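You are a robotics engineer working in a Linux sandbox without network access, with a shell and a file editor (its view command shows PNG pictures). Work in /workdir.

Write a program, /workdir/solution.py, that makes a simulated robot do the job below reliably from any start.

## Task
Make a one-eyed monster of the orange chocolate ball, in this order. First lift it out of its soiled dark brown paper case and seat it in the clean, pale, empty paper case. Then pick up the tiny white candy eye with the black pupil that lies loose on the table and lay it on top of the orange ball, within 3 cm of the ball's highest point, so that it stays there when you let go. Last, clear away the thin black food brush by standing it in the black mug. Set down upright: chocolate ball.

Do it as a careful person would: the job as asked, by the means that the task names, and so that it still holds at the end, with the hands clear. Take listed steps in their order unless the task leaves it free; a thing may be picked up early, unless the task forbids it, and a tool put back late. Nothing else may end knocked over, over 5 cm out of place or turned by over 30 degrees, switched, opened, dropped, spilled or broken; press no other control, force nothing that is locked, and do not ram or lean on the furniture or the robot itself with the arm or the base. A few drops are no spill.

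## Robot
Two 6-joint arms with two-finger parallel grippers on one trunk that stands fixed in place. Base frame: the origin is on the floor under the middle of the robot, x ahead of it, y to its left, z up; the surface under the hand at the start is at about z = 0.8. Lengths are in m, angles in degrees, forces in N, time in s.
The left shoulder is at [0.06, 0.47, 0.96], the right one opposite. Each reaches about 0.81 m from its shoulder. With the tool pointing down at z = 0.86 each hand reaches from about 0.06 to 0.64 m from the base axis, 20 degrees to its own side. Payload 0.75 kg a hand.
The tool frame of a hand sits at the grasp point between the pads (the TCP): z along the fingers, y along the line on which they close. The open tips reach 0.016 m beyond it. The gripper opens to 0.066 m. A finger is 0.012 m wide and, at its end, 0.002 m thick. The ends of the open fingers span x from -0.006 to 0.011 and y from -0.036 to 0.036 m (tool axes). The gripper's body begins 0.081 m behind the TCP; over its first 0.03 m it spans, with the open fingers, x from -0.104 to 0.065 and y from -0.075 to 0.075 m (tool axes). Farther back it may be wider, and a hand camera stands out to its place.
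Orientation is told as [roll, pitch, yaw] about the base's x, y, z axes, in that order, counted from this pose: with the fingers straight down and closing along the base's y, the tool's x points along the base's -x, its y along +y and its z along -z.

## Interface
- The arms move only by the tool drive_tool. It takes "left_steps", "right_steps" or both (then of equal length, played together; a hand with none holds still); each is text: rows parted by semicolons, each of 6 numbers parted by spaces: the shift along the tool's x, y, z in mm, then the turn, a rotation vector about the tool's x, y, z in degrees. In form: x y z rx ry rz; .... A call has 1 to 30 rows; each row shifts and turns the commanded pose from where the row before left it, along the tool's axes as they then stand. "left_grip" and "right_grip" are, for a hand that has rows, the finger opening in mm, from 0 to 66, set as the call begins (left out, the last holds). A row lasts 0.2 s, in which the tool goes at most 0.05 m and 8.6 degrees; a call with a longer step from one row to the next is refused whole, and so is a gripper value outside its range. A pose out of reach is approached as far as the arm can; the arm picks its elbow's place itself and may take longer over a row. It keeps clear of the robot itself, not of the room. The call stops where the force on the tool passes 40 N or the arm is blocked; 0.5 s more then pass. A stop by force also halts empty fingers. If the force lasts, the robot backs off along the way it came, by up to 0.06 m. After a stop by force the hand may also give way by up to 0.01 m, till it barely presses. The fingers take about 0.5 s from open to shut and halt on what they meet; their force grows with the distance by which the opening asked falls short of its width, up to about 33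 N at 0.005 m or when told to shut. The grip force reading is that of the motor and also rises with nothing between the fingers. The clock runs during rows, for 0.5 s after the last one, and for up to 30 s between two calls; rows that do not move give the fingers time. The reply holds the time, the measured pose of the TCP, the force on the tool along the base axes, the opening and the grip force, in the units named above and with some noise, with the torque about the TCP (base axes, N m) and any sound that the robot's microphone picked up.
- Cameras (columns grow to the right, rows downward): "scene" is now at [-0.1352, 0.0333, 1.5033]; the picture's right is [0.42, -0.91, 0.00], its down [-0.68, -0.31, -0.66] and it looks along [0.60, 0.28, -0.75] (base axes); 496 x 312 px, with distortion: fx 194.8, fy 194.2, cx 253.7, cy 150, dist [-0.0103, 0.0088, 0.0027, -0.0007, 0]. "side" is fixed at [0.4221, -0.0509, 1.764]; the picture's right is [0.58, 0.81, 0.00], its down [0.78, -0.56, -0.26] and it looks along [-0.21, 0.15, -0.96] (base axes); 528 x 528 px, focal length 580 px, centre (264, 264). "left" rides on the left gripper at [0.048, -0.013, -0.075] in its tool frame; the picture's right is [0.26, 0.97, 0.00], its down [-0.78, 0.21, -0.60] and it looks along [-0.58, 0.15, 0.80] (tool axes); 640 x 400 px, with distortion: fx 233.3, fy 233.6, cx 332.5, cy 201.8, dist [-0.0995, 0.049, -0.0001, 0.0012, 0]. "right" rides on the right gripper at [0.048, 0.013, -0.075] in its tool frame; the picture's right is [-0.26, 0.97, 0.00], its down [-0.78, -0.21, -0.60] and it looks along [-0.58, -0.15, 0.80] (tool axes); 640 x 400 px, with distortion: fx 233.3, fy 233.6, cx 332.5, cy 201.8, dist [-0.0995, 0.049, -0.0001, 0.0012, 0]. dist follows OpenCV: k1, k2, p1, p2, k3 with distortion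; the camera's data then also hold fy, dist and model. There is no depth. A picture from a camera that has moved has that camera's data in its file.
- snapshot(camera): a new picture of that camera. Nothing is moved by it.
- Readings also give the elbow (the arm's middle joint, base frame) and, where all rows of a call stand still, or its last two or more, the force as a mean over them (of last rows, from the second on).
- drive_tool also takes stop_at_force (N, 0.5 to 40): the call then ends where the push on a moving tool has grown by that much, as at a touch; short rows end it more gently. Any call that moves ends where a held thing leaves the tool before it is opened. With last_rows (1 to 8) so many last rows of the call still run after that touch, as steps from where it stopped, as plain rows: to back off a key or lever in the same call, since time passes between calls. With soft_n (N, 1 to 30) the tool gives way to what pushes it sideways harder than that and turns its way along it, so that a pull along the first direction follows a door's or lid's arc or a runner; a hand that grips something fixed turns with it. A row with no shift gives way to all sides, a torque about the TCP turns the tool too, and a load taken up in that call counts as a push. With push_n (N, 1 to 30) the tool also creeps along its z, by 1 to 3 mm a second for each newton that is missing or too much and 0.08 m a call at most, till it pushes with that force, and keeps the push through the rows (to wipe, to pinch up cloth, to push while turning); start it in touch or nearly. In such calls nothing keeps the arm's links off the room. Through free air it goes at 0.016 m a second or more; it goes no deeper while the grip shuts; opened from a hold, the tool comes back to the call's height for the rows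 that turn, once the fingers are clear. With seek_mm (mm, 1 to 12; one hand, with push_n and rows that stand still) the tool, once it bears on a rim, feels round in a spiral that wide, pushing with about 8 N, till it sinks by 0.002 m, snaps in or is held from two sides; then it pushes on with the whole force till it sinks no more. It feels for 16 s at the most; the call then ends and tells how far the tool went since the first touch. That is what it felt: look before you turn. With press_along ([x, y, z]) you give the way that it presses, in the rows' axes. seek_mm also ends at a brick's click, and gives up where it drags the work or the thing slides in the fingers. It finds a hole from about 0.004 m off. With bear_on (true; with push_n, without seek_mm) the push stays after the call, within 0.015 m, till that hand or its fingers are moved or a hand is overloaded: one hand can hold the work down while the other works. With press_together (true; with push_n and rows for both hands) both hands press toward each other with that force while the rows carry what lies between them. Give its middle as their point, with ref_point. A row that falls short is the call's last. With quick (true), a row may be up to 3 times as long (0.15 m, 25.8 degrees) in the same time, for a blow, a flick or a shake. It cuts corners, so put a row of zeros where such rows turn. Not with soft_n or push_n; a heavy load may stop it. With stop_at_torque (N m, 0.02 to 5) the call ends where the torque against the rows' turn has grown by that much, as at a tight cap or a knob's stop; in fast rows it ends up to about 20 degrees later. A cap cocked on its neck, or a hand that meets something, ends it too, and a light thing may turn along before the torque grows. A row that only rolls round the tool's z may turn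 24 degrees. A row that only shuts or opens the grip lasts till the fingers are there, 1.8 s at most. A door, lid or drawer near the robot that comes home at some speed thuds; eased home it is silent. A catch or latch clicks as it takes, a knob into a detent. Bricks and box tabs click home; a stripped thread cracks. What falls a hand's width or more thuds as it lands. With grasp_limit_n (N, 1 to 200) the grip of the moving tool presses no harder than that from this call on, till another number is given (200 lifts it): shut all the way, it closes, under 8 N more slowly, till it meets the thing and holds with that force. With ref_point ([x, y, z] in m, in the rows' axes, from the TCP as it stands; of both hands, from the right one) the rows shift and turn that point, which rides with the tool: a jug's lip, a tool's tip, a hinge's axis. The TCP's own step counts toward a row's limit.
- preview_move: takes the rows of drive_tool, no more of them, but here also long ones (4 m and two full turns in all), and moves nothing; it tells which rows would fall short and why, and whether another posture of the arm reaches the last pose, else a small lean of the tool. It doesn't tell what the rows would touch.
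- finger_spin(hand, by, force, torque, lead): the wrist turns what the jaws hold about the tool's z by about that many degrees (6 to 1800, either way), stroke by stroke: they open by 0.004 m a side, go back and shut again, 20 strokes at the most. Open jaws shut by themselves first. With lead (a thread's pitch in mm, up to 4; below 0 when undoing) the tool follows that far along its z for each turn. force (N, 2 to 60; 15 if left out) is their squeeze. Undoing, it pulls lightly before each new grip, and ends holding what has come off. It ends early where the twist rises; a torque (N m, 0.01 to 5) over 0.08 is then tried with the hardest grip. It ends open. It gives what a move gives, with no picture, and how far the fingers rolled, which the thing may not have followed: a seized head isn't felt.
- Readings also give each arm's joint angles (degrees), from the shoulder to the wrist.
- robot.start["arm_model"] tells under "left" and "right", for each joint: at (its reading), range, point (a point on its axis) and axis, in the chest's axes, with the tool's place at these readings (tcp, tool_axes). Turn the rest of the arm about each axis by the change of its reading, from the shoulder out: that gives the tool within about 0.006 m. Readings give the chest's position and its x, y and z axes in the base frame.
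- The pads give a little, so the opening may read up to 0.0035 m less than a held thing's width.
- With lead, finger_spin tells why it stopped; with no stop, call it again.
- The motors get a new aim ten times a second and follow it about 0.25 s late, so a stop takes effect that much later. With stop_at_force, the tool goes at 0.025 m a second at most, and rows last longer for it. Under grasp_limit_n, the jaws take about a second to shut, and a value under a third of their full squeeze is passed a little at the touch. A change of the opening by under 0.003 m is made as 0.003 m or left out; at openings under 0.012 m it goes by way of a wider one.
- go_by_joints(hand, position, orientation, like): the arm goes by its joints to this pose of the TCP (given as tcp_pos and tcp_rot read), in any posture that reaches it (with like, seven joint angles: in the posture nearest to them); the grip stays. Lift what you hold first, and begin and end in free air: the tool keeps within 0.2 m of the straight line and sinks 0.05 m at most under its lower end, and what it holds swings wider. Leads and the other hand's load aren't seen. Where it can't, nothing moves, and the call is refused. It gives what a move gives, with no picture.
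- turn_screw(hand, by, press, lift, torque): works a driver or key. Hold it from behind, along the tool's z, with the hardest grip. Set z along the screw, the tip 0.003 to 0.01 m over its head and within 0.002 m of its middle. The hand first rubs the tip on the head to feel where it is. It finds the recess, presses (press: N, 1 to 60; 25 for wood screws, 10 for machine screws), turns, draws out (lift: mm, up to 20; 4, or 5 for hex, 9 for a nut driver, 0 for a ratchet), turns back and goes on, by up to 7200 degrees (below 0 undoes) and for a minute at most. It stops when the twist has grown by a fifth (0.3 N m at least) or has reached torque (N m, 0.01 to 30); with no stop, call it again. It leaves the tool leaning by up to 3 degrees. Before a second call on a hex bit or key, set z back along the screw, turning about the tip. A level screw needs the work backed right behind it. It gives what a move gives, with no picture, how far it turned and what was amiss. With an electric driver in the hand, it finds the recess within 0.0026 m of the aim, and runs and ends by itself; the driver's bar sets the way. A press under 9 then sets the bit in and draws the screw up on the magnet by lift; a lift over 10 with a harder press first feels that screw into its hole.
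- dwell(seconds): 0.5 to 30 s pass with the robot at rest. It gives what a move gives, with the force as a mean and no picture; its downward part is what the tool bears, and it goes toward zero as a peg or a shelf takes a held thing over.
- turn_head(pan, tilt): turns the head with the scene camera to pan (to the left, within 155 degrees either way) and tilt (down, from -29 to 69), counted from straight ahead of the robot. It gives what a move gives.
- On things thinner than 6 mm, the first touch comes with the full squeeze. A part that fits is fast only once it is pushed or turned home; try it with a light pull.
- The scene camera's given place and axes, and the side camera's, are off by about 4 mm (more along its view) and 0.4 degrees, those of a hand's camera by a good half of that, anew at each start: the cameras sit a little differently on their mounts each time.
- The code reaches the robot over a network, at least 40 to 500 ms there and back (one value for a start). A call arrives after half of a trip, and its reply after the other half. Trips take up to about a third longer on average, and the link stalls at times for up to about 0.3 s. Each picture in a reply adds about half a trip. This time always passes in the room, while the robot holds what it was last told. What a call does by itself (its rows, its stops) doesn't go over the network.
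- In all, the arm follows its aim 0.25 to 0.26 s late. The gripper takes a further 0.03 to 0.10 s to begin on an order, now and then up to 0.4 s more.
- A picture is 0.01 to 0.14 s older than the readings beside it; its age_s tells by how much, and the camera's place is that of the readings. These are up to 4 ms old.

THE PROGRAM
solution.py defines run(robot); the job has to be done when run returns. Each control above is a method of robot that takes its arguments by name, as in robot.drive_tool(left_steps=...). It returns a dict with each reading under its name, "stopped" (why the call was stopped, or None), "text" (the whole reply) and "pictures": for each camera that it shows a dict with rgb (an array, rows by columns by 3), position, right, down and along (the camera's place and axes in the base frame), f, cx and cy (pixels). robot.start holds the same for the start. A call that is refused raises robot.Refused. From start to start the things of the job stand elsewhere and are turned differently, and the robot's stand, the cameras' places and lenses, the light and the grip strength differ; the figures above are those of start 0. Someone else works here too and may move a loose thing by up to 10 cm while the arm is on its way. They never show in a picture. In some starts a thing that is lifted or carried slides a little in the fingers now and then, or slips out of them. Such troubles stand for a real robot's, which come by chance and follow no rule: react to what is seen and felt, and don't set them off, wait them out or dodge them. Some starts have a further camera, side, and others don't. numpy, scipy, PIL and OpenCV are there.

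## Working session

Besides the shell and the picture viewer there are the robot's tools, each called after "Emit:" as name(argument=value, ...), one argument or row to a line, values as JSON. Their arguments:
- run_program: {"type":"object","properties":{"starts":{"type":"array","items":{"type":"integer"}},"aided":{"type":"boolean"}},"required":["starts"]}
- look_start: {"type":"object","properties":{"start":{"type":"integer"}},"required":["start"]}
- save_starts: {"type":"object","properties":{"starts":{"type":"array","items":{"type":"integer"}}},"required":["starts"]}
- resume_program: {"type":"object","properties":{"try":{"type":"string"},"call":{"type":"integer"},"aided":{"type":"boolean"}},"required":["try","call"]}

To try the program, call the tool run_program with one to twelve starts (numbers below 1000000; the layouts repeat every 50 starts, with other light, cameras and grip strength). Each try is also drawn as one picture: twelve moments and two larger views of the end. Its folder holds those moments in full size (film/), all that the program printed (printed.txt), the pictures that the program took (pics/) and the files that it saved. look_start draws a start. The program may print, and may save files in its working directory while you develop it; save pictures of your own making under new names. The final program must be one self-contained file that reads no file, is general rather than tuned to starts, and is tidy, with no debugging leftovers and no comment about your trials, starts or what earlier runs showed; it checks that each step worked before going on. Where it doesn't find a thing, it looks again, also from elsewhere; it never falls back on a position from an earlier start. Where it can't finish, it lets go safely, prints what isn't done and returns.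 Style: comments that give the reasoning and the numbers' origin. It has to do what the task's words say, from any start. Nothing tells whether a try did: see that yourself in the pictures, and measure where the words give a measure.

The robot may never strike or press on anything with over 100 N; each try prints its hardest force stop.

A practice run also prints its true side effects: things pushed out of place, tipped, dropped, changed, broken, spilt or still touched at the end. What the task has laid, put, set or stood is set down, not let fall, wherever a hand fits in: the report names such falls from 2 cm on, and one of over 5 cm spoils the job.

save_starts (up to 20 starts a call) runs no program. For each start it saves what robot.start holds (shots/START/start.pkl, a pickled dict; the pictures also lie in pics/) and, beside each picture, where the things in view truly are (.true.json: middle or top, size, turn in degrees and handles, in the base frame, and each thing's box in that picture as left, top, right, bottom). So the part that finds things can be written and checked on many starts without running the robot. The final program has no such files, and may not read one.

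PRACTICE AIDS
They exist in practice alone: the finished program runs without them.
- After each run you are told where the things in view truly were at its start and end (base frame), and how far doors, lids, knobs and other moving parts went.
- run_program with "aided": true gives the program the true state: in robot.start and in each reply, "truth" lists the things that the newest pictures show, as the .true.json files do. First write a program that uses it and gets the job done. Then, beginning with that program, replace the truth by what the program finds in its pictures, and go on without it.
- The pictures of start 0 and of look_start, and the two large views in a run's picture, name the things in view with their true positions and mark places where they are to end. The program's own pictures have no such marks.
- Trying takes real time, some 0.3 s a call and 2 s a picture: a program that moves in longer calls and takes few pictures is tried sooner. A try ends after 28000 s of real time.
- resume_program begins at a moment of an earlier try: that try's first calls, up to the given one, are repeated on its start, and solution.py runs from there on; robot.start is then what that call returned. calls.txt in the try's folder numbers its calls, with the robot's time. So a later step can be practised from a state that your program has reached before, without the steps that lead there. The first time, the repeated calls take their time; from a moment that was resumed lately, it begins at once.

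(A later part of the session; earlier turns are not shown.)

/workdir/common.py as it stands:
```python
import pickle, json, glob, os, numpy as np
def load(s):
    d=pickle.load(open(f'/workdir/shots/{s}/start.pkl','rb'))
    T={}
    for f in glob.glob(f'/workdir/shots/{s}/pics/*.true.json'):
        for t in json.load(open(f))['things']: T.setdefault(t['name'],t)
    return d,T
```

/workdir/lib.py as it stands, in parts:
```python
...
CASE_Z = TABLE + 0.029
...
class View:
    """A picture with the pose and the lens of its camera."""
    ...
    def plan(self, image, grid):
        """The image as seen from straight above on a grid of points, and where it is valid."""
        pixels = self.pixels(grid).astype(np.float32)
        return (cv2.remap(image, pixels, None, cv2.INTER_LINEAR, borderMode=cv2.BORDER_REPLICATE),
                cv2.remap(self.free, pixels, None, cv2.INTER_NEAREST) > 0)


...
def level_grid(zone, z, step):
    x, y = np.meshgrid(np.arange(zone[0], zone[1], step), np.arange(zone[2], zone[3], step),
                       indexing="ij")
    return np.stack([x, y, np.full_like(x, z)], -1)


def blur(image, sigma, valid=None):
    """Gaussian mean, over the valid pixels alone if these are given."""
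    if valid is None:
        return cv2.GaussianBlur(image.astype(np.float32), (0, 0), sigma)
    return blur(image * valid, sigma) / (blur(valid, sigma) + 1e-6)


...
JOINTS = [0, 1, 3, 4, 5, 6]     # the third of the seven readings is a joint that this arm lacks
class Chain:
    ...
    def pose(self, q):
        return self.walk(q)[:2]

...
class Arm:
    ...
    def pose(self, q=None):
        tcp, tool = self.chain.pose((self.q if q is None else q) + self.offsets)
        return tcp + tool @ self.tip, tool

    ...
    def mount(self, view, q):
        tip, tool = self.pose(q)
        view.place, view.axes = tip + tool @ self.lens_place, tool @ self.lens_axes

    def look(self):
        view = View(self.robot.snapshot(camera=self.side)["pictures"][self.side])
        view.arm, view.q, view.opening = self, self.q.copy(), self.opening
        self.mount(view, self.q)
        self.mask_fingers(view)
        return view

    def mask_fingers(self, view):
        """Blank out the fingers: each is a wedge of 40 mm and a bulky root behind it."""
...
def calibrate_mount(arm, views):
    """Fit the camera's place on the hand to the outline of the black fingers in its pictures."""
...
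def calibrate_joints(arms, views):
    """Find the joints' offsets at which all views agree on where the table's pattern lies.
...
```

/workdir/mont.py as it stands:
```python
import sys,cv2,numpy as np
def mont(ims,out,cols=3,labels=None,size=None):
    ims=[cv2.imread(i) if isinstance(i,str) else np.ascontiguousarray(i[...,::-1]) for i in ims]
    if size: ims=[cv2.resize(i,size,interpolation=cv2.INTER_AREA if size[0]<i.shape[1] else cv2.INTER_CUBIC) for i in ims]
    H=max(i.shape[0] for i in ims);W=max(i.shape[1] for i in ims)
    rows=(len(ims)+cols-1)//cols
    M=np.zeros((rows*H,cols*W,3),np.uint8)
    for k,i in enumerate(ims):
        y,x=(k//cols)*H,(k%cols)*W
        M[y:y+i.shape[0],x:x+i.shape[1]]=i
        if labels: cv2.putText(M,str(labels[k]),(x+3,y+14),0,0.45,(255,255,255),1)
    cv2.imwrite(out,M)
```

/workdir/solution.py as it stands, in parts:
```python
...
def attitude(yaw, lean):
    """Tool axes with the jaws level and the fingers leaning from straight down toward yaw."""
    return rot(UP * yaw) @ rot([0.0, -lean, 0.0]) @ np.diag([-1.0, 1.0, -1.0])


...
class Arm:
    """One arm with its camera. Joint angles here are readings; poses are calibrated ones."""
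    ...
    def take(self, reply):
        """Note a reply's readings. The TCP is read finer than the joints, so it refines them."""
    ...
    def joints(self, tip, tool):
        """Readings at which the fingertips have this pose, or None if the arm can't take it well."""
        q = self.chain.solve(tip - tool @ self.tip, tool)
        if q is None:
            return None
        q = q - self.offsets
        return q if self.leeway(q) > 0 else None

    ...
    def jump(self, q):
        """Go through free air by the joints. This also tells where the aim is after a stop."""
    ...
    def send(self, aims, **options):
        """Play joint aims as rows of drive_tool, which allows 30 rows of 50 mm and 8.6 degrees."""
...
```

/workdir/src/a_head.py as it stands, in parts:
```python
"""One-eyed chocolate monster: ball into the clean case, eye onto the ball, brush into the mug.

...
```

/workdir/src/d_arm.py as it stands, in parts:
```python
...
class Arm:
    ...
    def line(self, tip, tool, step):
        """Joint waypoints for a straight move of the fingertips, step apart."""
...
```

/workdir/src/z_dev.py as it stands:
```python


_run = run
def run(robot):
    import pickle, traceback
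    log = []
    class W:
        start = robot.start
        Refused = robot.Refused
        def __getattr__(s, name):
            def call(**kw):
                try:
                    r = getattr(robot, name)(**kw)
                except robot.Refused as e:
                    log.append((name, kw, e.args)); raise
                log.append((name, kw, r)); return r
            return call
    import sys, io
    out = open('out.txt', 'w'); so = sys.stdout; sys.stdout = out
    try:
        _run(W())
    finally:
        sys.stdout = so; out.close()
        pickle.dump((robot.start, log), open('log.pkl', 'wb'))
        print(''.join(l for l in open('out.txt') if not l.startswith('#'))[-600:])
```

```bash
cd /workdir; grep '^#' runs/006_start3/out.txt | cut -c1-130 | sed 's/chocolate //; s/  */ /g' | head -75
```

```text
# left [ 0.05 -0.7 -0.14 -0.09 0.63 -0.27] [ 0.2 -0. -0.94 0.16 0.13 0.18]
# left [ 0.13 -0.06 -0.01 -0.15 -0.22 0.16] [ 0.33 -0.06 -0.95 0.01 0.28 0.34]
# left [ 0.2 -0.27 -0.06 0.21 -0.75 0.3 ] [ 0.05 -0.33 0.24 -0.04 -0.61 -0.15]
# left [-0.23 -0.43 -0.08 0.26 -0.11 -0.15] [ 0.1 -2.23 0.16 0.26 -0.72 -0.3 ]
# left [ 0.06 0.53 -0.35 -0.1 0.2 -0.28] [ 0.17 -1.7 -0.19 -0.14 0.48 0.05]
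# left [-0. 0.12 0.06 -0.38 -0.29 0.48] [ 0.04 -0.21 -0.88 -0.12 0.19 0.18]
# left [ 0.02 0.26 0.13 0.23 0.25 -0.07] [ 0.06 -1.44 -0.06 0.09 0.44 0.1 ]
# right [ 0.03 -0.44 -0.2 0.06 0.38 -0.38] [ 0.18 0.26 -1. 0.31 -0.12 0.07]
# right [-0.01 -0.57 0.13 0.21 -0.26 0.28] [ 0.16 -0.31 -0.87 -0.04 0.24 0.34]
# right [ 0.19 -1.1 -0.13 0.02 0.11 0.38] [ 0.04 -2.9 0.17 -0.02 -0.01 -0.07]
# right [-0.16 -0.12 0.25 0.17 -0.48 -0.4 ] [ 0. -3.02 0.42 0.15 -0.49 -0.47]
# right [ 0.04 1.15 -0.26 -0.47 -0.12 -0.14] [ 0.07 -1.85 0.16 -0.32 0.12 0.21]
# right [-0.19 0.07 -0.06 -0.03 0.28 0.43] [-0.19 -0.24 -0.92 0.28 0.4 -0.03]
# right [ 0.15 0.62 -0.36 0.36 0.2 0.15] [-0.04 -1.22 -0.2 0.04 0.6 0.35]
# right [ 0.18 -0.08 0.02 -0.15 0.25 -0.08] [ 0.25 -0.31 -0.9 -0.11 -0.24 0.27]
# bomb (0, 0, 0.9) 0 [1.17 2.68 4.48] [ 0.19 -0.33 0.7 -0.31 -0.92 0.35]
# bomb (0, 0, 0.9) 1 [ 0.81 -2.01 -1.85] [ 0.04 -0.36 0.42 0.27 -0.69 0.03]
# bomb (0, 0, 0.9) 2 [-1.68 -0.74 -0.92] [ 0.06 -1.26 -0.8 0.53 -0.09 -0.34]
# bomb (0, 0, 0.9) 3 [-3.66 0.21 -3.57] [-0.1 -1.29 -0.19 -0.19 -0.37 0.22]
# bomb (0, 0, 0.875) 0 [1.32 2.04 4.16] [-0.17 -0.19 0.35 -0.08 -0.69 0.02]
# bomb (0, 0, 0.875) 1 [-2.17 -0.1 -1.25] [-0.23 -0.03 -0.22 -0.23 -0.21 0.14]
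# bomb (0, 0, 0.875) 2 [-0.18 -0.74 -1.48] [-0.08 -0.1 -0.98 -0.78 0.07 0.75]
# bomb (0, 0, 0.875) 3 [1.51 0.34 1.26] [ 0.03 -1.35 -0.6 -0.2 -0.17 0.35]
# bomb (0.002, 0, 0.875) 0 [0.18 0.88 0.36] [-0.12 -0.14 -0.52 -0.19 -0.11 0.22]
# bomb (0.002, 0, 0.875) 1 [0.04 0.49 0.05] [-0.11 -1.39 -0.17 -0.41 -0.07 0.35]
# bomb (0, 0.002, 0.875) 0 [ 1.1 -0.74 -0.21] [ 0.13 -1.44 -0.14 -0.21 -0.02 0.1 ]
# bomb (0, 0.002, 0.875) 1 [-0.45 0.09 -0.13] [ 0.11 -1.45 -0.14 -0.29 -0.14 0.27]
# bomb (-0.002, -0.001, 0.873) 0 [ 0.77 0.49 -1.59] [-0.14 -1.84 0.27 -0.03 -0.47 0.23]
# bomb (-0.002, -0.001, 0.873) 1 [-0.07 -0.63 -3.02] [-0.15 -2.22 0.41 0.2 -0.71 -0.37]
# bomb (-0.002, -0.001, 0.873) 2 [-0.79 -0.5 -3.34] [-0.08 -2.51 0.28 -0.23 -0.6 0.22]
# bomb (-0.002, -0.001, 0.873) 3 [-0.25 0.36 0.36] [ 0.15 -2.58 -0.3 -0.76 -0.64 0.78]
# bomb (0, 0, 0.88) 0 [-0.03 -1.22 -0.54] [-0.11 -2.44 -0.7 -0.16 -0.2 0.14]
# bomb (0, 0, 0.88) 1 [ 0.93 -0.52 -0.66] [-0.11 -0.24 -0.67 0.35 -0.13 -0.3 ]
# bomb (0, 0, 0.88) 2 [0.24 0.39 2.12] [-0.1 -2.26 -0.59 0.23 -0.28 -0.4 ]
# bomb (0, 0, 0.88) 3 [ 0.57 -0.79 0.5 ] [ 0.03 -0.14 0.18 -0.43 -0.56 0.45]
# dwell [ 0.27 -1.41 -0.81]
# right [ 0.36 0.6 -0.2 -0.17 -0.2 0.08] [ 0.25 -1.45 -0.02 0.05 0.45 0.25]
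# left [-0.1 -0.2 0.43 0.04 0.5 -0.23] [ 0.07 -0.41 -0.45 -0.08 -0.22 -0.13]
# paper case (0, 0, 0.9) 0 [-0.46 -1.57 1.59] [-0.13 -0.39 0.19 0.21 -0.36 -0.3 ]
# paper case (0, 0, 0.9) 1 [-1.41 -0.62 -0.57] [-0.24 -0.37 0.01 0.03 -0.21 -0.18]
# paper case (0, 0, 0.9) 2 [-0.03 0.84 -0.98] [-0.17 -0.37 -0.66 -0.14 0.57 0.12]
# paper case (0, 0, 0.9) 3 [-0.18 1.52 -1.51] [ 0.13 -0.42 -0.85 -0.05 0.51 0.13]
# paper case (0, 0, 0.875) 0 [-1.32 -0.78 0.43] [-0.18 -0.23 -0.18 0.52 -0.03 -0.65]
# paper case (0, 0, 0.875) 1 [-2.33 -0.2 -1.32] [-0.4 -0.3 -0.89 0.55 0.23 -0.63]
# paper case (0, 0, 0.875) 2 [ 1.53 -0.11 0.82] [-0.12 -1.51 -0.62 -0.05 -0.14 -0.07]
# paper case (0, 0, 0.875) 3 [ 1.99 -0.43 1.12] [ 0.18 -1.56 0.06 -0.65 -0.06 0.75]
# paper case (0.002, 0, 0.875) 0 [ 0.08 1.42 -0.12] [ 0.28 -0.27 -0.64 -0.62 -0.06 0.44]
# paper case (0.002, 0, 0.875) 1 [ 0.28 0.04 -0.06] [ 0.15 -0.41 -0.35 -0.13 -0.41 -0.14]
# paper case (0, 0.002, 0.875) 0 [-1.1 0.74 -5.4 ] [-0.16 -2.13 0.04 0.37 -0.49 0.03]
# paper case (0, 0.002, 0.875) 1 [ 1.19 2.04 -4.35] [-0.02 -2.59 0.04 -0.29 -0.47 0.29]
# paper case (0, 0.002, 0.875) 2 [-0.18 -0.04 0.48] [ 0.1 -2.45 -0.11 0.46 -0.3 -0.14]
# paper case (0, 0.002, 0.875) 3 [-0.96 -0.65 0.33] [-0.15 -0.28 -0.83 -0.02 0.18 0.09]
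# paper case (-0.002, -0.001, 0.873) 0 [-0.23 1.21 1.94] [ 0.07 0.13 -1.13 0.04 0.19 0.03]
# paper case (-0.002, -0.001, 0.873) 1 [-0.93 -0.68 -1. ] [-0.16 0.01 -1.13 -0.39 0.2 0.21]
# paper case (-0.002, -0.001, 0.873) 2 [0.85 0.46 0.68] [ 0.03 -2.49 -0.9 -0.69 -0.14 0.5 ]
# paper case (-0.002, -0.001, 0.873) 3 [ 1.22 1.51 -0.5 ] [ 0.07 -2.28 -0.52 0.01 0.24 0.1 ]
# paper case (0, 0, 0.88) 0 [ 0.2 -0.53 -1.84] [-0.25 -2.47 -1.22 0.24 0.62 -0.36]
# paper case (0, 0, 0.88) 1 [ 0.03 -0.05 0.69] [-0.23 -2.56 -0.87 0.18 0.1 -0.5 ]
# paper case (0, 0, 0.88) 2 [1.37 0.18 3.59] [-0.1 -2.28 -0.3 -0.11 -0.15 0.05]
# paper case (0, 0, 0.88) 3 [ 0.43 -0.35 -0.71] [ 0.1 -0.16 -0.15 -0.17 -0.17 0.54]
# dwell [-0.5 -0.32 -1.92]
# left [ 0.02 0.6 0.83 -0.24 -0.69 0.13] [-0.18 -1.76 0.69 -0.06 -0.11 0.02]
# left [ 0.19 0.25 -0.16 -0.16 0.4 0.24] [ 0.29 0.09 -1.55 -0.21 0.23 0.29]
# candy eye (0, 0, 0.9) 0 [-4.3 3.32 -8.64] [-0.02 -0.31 0.01 -0.16 -0.47 0.15]
# candy eye (0, 0, 0.9) 1 [ 0.25 -3.3 0.09] [-0.27 -2.17 -0.86 0.06 -0.22 0.06]
# candy eye (0, 0, 0.9) 2 [ 0.59 1.21 -4.45] [-0.14 -2.53 -0.08 -0.09 0.18 0.01]
# candy eye (0, 0, 0.9) 3 [ 1.87 -1.85 -0.88] [ 0.12 -2.86 -0.48 -0.26 0.1 0.05]
# candy eye (0, 0, 0.875) 0 [-1.25 -0.75 1.19] [-0.07 -0.31 0.14 -0.08 -0.08 -0.28]
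# candy eye (0, 0, 0.875) 1 [-1.68 0.22 -2. ] [-0.34 -0.34 -0.17 0.09 0.1 -0.64]
# candy eye (0, 0, 0.875) 2 [ 0.42 1.52 -2.45] [-0.18 -0.36 -0.8 -0.16 0.23 0.02]
# candy eye (0, 0, 0.875) 3 [1.13 1.22 3. ] [ 0.04 -2.3 -1.3 -0.1 0.4 0.07]
# candy eye (0.002, 0, 0.875) 0 [-0.21 -0.27 1.93] [-0.18 -0.11 -1.34 -0.19 0.41 0.02]
# candy eye (0.002, 0, 0.875) 1 [1.32 0.05 1.92] [-0.06 0.08 -1.36 -0.21 0.45 0.16]
# candy eye (0.002, 0, 0.875) 2 [ 1.24 -0.02 1.21] [ 0.11 0.17 -1.29 -0.1 0.43 0.12]
# candy eye (0.002, 0, 0.875) 3 [-1.6 1.86 -3.27] [-0.02 -0.04 -0.3 0.03 0.02 -0.04]
```

```bash
cd /workdir; cat > src/exp4.py <<'E'
def run(robot):
    import pickle
    a=Arm(robot,'right'); D=[]
    q=a.joints(np.array([0.40,-0.16,0.93]),attitude(np.radians(42),np.radians(30)))
    a.jump(q)
    def rec(tag): D.append((tag,a.aim.copy(),a.q.copy()))
    for i in range(4): a.send([a.aim]); rec('still')
    for j,st,n in [(0,.08,8),(1,.2,18),(2,.12,16),(3,.12,10),(4,.12,14)]:
        for d in [1,-1,1]:
            for i in range(n if d<0 or j!=1 else n//2+4):
                aim=a.aim.copy(); aim[j]+=np.radians(st)*d
                a.send([aim,aim]); rec(j)
    for i in range(4): a.take(robot.dwell(seconds=2)); rec('dwell')
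    pickle.dump(D,open('D.pkl','wb'))
E
cat src/[a-e]_*.py src/exp4.py src/z_dev.py > solution.py
```

```text
(no output)
```

Emit:
run_program(
  starts=[3],
)

```text
start 3: the program ran to its end; ended at 209 s after 197 calls; force stops 0; side effects: none; picture: runs/007_start3/film.png
truly, at the start (base frame, m): chocolate bomb middle [0.43, -0.09, 0.833], turned -90.0 degrees; paper case middle [0.397, 0.07, 0.814], turned 30.0 degrees; candy eye middle [0.249, -0.105, 0.802], turned -56.0 degrees; food brush middle [0.318, 0.017, 0.803], turned -85.0 degrees; mug middle [0.38, 0.238, 0.847], turned -156.0 degrees; soiled paper case middle [0.43, -0.09, 0.814], turned -90.0 degrees; skeleton hand ornament middle [0.648, 0.218, 0.821], turned -90.0 degrees; chocolate bomb with eyes middle [0.661, 0.053, 0.833], turned -90.0 degrees
truly, at the end (base frame, m): chocolate bomb middle [0.43, -0.09, 0.833], turned -90.0 degrees; paper case middle [0.397, 0.07, 0.814], turned 30.0 degrees; candy eye middle [0.249, -0.105, 0.802], turned -56.0 degrees; food brush middle [0.318, 0.017, 0.803], turned -85.0 degrees; mug middle [0.38, 0.238, 0.847], turned -156.0 degrees; soiled paper case middle [0.43, -0.09, 0.814], turned -90.0 degrees; right table drawer middle [0.471, -0.27, 0.683], slid to 0.0 (shut 0.0, open 0.36); round piping nozzle middle [0.522, -0.394, 0.814], turned -4.0 degrees; short flameless candle middle [0.698, -0.188, 0.875], turned -50.0 degrees; grass piping nozzle middle [0.601, -0.394, 0.814], turned -177.0 degrees; round-tip piping bag middle [0.519, -0.488, 0.82]; chocolate bomb with eyes middle [0.661, 0.053, 0.833], turned -90.0 degrees; paper case of the bomb with eyes middle [0.662, 0.05, 0.815], turned -70.0 degrees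; small bowl middle [0.717, -0.006, 0.82], turned -90.0 degrees; grass-tip piping bag middle [0.602, -0.488, 0.821]; skull stopper middle [0.806, -0.122, 0.945], turned -108.0 degrees
truly, parts that move: right table drawer slides from 0 (shut) to 360 (open) mm: 0 at the start, 0 to 0 on the way, 0 at the end
```

```bash
cd /workdir; cat > plot.py <<'E'
import cv2,numpy as np
def plot(series,out,W=1600,H=200,labels=None):
    cols=[(255,0,0),(0,0,255),(0,160,0),(0,0,0),(200,0,200)]
    M=np.full((H*len(series),W,3),255,np.uint8)
    for k,S in enumerate(series):
        lo=min(np.min(s) for s in S);hi=max(np.max(s) for s in S)+1e-9
        for s,c in zip(S,cols):
            P=np.c_[np.linspace(60,W-10,len(s)),k*H+H-10-(np.array(s)-lo)/(hi-lo)*(H-20)].astype(np.int32)
            cv2.polylines(M,[P],False,c,1,cv2.LINE_AA)
            for p in P: cv2.circle(M,tuple(map(int,p)),1,c,-1)
        cv2.putText(M,'%.2f'%hi,(2,k*H+15),0,.4,(0,0,0));cv2.putText(M,'%.2f'%lo,(2,k*H+H-8),0,.4,(0,0,0)); cv2.line(M,(0,k*H),(W,k*H),(180,)*3)
    cv2.imwrite(out,M)
E
python3 -c "
import pickle,numpy as np
from plot import plot
D=pickle.load(open('runs/007_start3/D.pkl','rb'))
A=np.degrees([d[1] for d in D]);Q=np.degrees([d[2] for d in D])
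plot([[A[:,j]-A[0,j],Q[:,j]-A[0,j]] for j in range(6)],'pics/a.png',H=180)
"
```

```text
(no output)
```

View /workdir/pics/a.png

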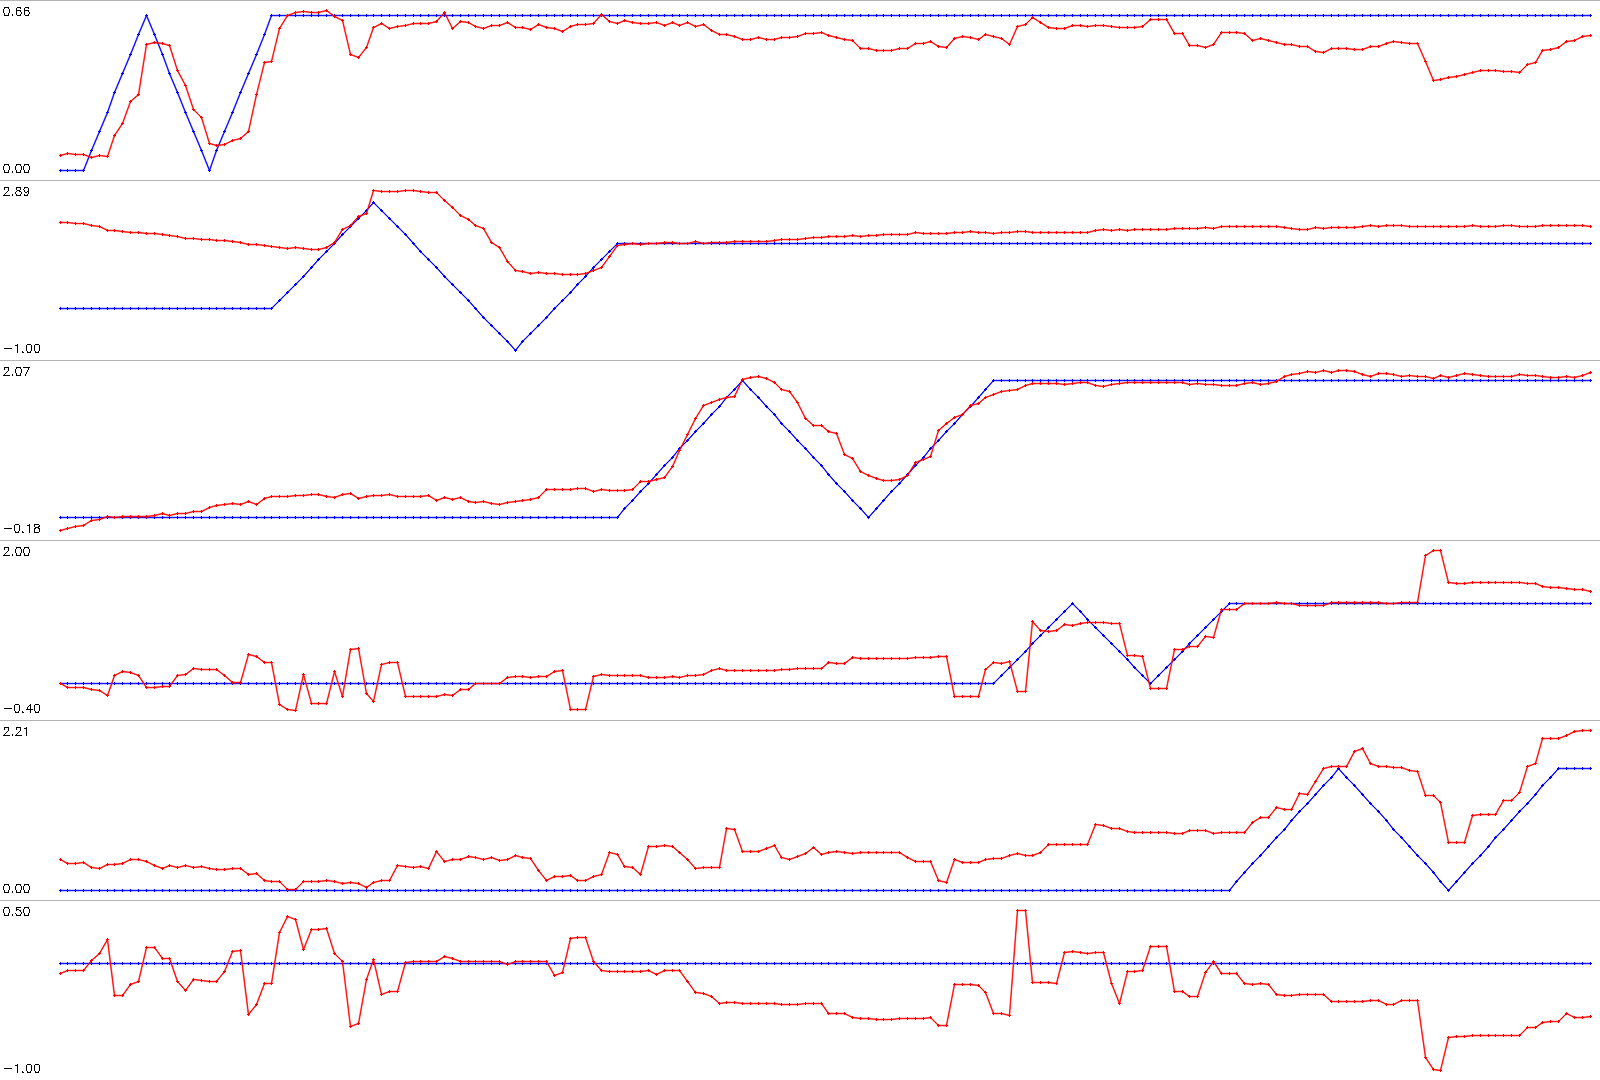

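```bash
cd /workdir; python3 -c "
import pickle,numpy as np
from plot import plot
from lib import *
from common import load
class R: start=load(3)[0]
a=Arm(R,'right')
D=pickle.load(open('runs/007_start3/D.pkl','rb'))
B=attitude(np.radians(42),0)
A=np.array([a.pose(d[1])[0] for d in D])@B*1000;Q=np.array([a.pose(d[2])[0] for d in D])@B*1000
st,log=pickle.load(open('runs/007_start3/log.pkl','rb'))
raw=np.array([l[2]['right_joint angles'] for l in log[1:]])[:,JOINTS]
print(np.abs(raw-np.degrees([d[2] for d in D])).max(0))
F=np.array([l[2]['right_contact_force'] for l in log[1:]])@B
plot([[A[:,j]-A[0,j],Q[:,j]-A[0,j]] for j in range(3)]+[[Q[:,1]-A[:,1]],[F[:,0],F[:,1],F[:,2]]],'pics/a.png',H=180)
"
```

```text
[0.06447792 0.10532488 0.09247988 0.05205809 0.05544257 0.04560938]
```

View /workdir/pics/a.png

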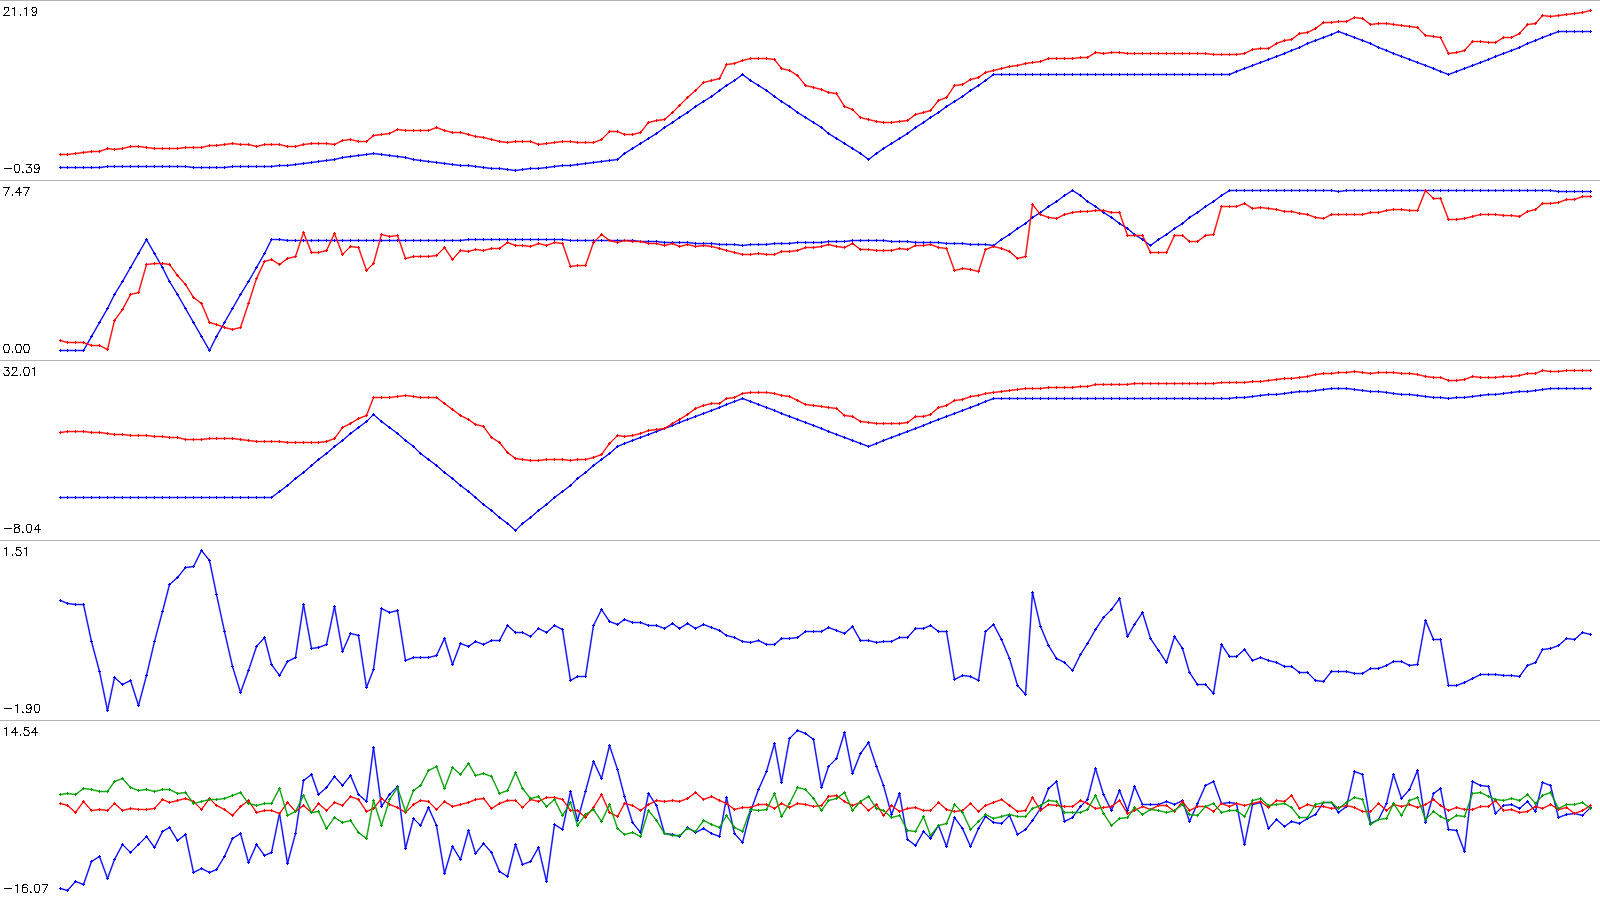

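```bash
cd /workdir; cat > offl.py <<'E'
import pickle,os,numpy as np,cv2,glob,importlib
os.system('cat /workdir/src/[a-y]_*.py > /workdir/lib.py')
import lib
from lib import *
from mont import mont
np.set_printoptions(precision=2,suppress=True,linewidth=200)
def views_of(run,ncal=6):
    start,log=pickle.load(open(f'/workdir/runs/{run}/log.pkl','rb'))
    class R:
        def snapshot(s,camera): return s.cur
    R=R();R.start=start
    arms={h:Arm(R,h) for h in ['left','right']}
    V=[]
    for n,(name,kw,r) in enumerate(log):
        if not isinstance(r,dict): continue
        if name=='snapshot':
            R.cur=r; c=kw['camera']
            if c in arms: v=arms[c].look()
            else: v=View(r['pictures'][c]); v.arm=None
            v.cam=c; v.n=n+1; v.truth={t['name']:t for t in r.get('truth',[])}; V.append(v)
        elif 't' in r:
            for a in arms.values(): a.take(r)
    f=f'/workdir/runs/{run}/cal.pkl'
    if os.path.exists(f):
        for h,c in pickle.load(open(f,'rb')).items(): a=arms[h]; a.offsets,a.tip,a.lens_place,a.lens_axes=c
    else:
        cal=[]
        for h,a in arms.items():
            own=[v for v in V if v.cam==h][:ncal]; calibrate_mount(a,own); cal+=own
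        calibrate_joints(list(arms.values()),cal)
        pickle.dump({h:(a.offsets,a.tip,a.lens_place,a.lens_axes) for h,a in arms.items()},open(f,'wb'))
    for v in V:
        if v.arm: v.arm.mount(v,v.q); v.arm.mask_fingers(v)
    return V,arms,start
def truth(s):
    from common import load
    return load(s)[1]
def show(v):
    im=v.rgb.copy(); im[v.free==0]=im[v.free==0]*0.6+[0,0,70]; return im.astype(np.uint8)
E
python3 -c "
from offl import *
V,arms,st=views_of('006_start3')
mont([show(v) for v in V[1:13]],'pics/a.png',4,size=(480,300))
ims=[]
for r in ['006_start1','006_start3','006_start8','006_start26']:
    V,arms,st=views_of(r); T=truth(int(r.split('t')[-1])); c=np.array(T['paper case']['centre'])
    for v in [V[0],V[3],V[9],V[-10] if len(V)>25 else V[4],V[-7] if len(V)>25 else V[-2]]:
        g=level_grid((c[0]-.06,c[0]+.06,c[1]-.06,c[1]+.06),CASE_Z,0.0006)
        p,ok=v.plan(v.rgb,g); ims.append(p.astype(np.uint8))
        q=blur(p,1); ch=np.log(q[...,1]+5)-np.log(q[...,0]+5); ch=np.clip((ch-np.median(ch))*600+150,0,255); ims.append(np.stack([ch]*3,-1).astype(np.uint8))
mont(ims,'pics/b.png',10)
"
```

```text
(no output)
```

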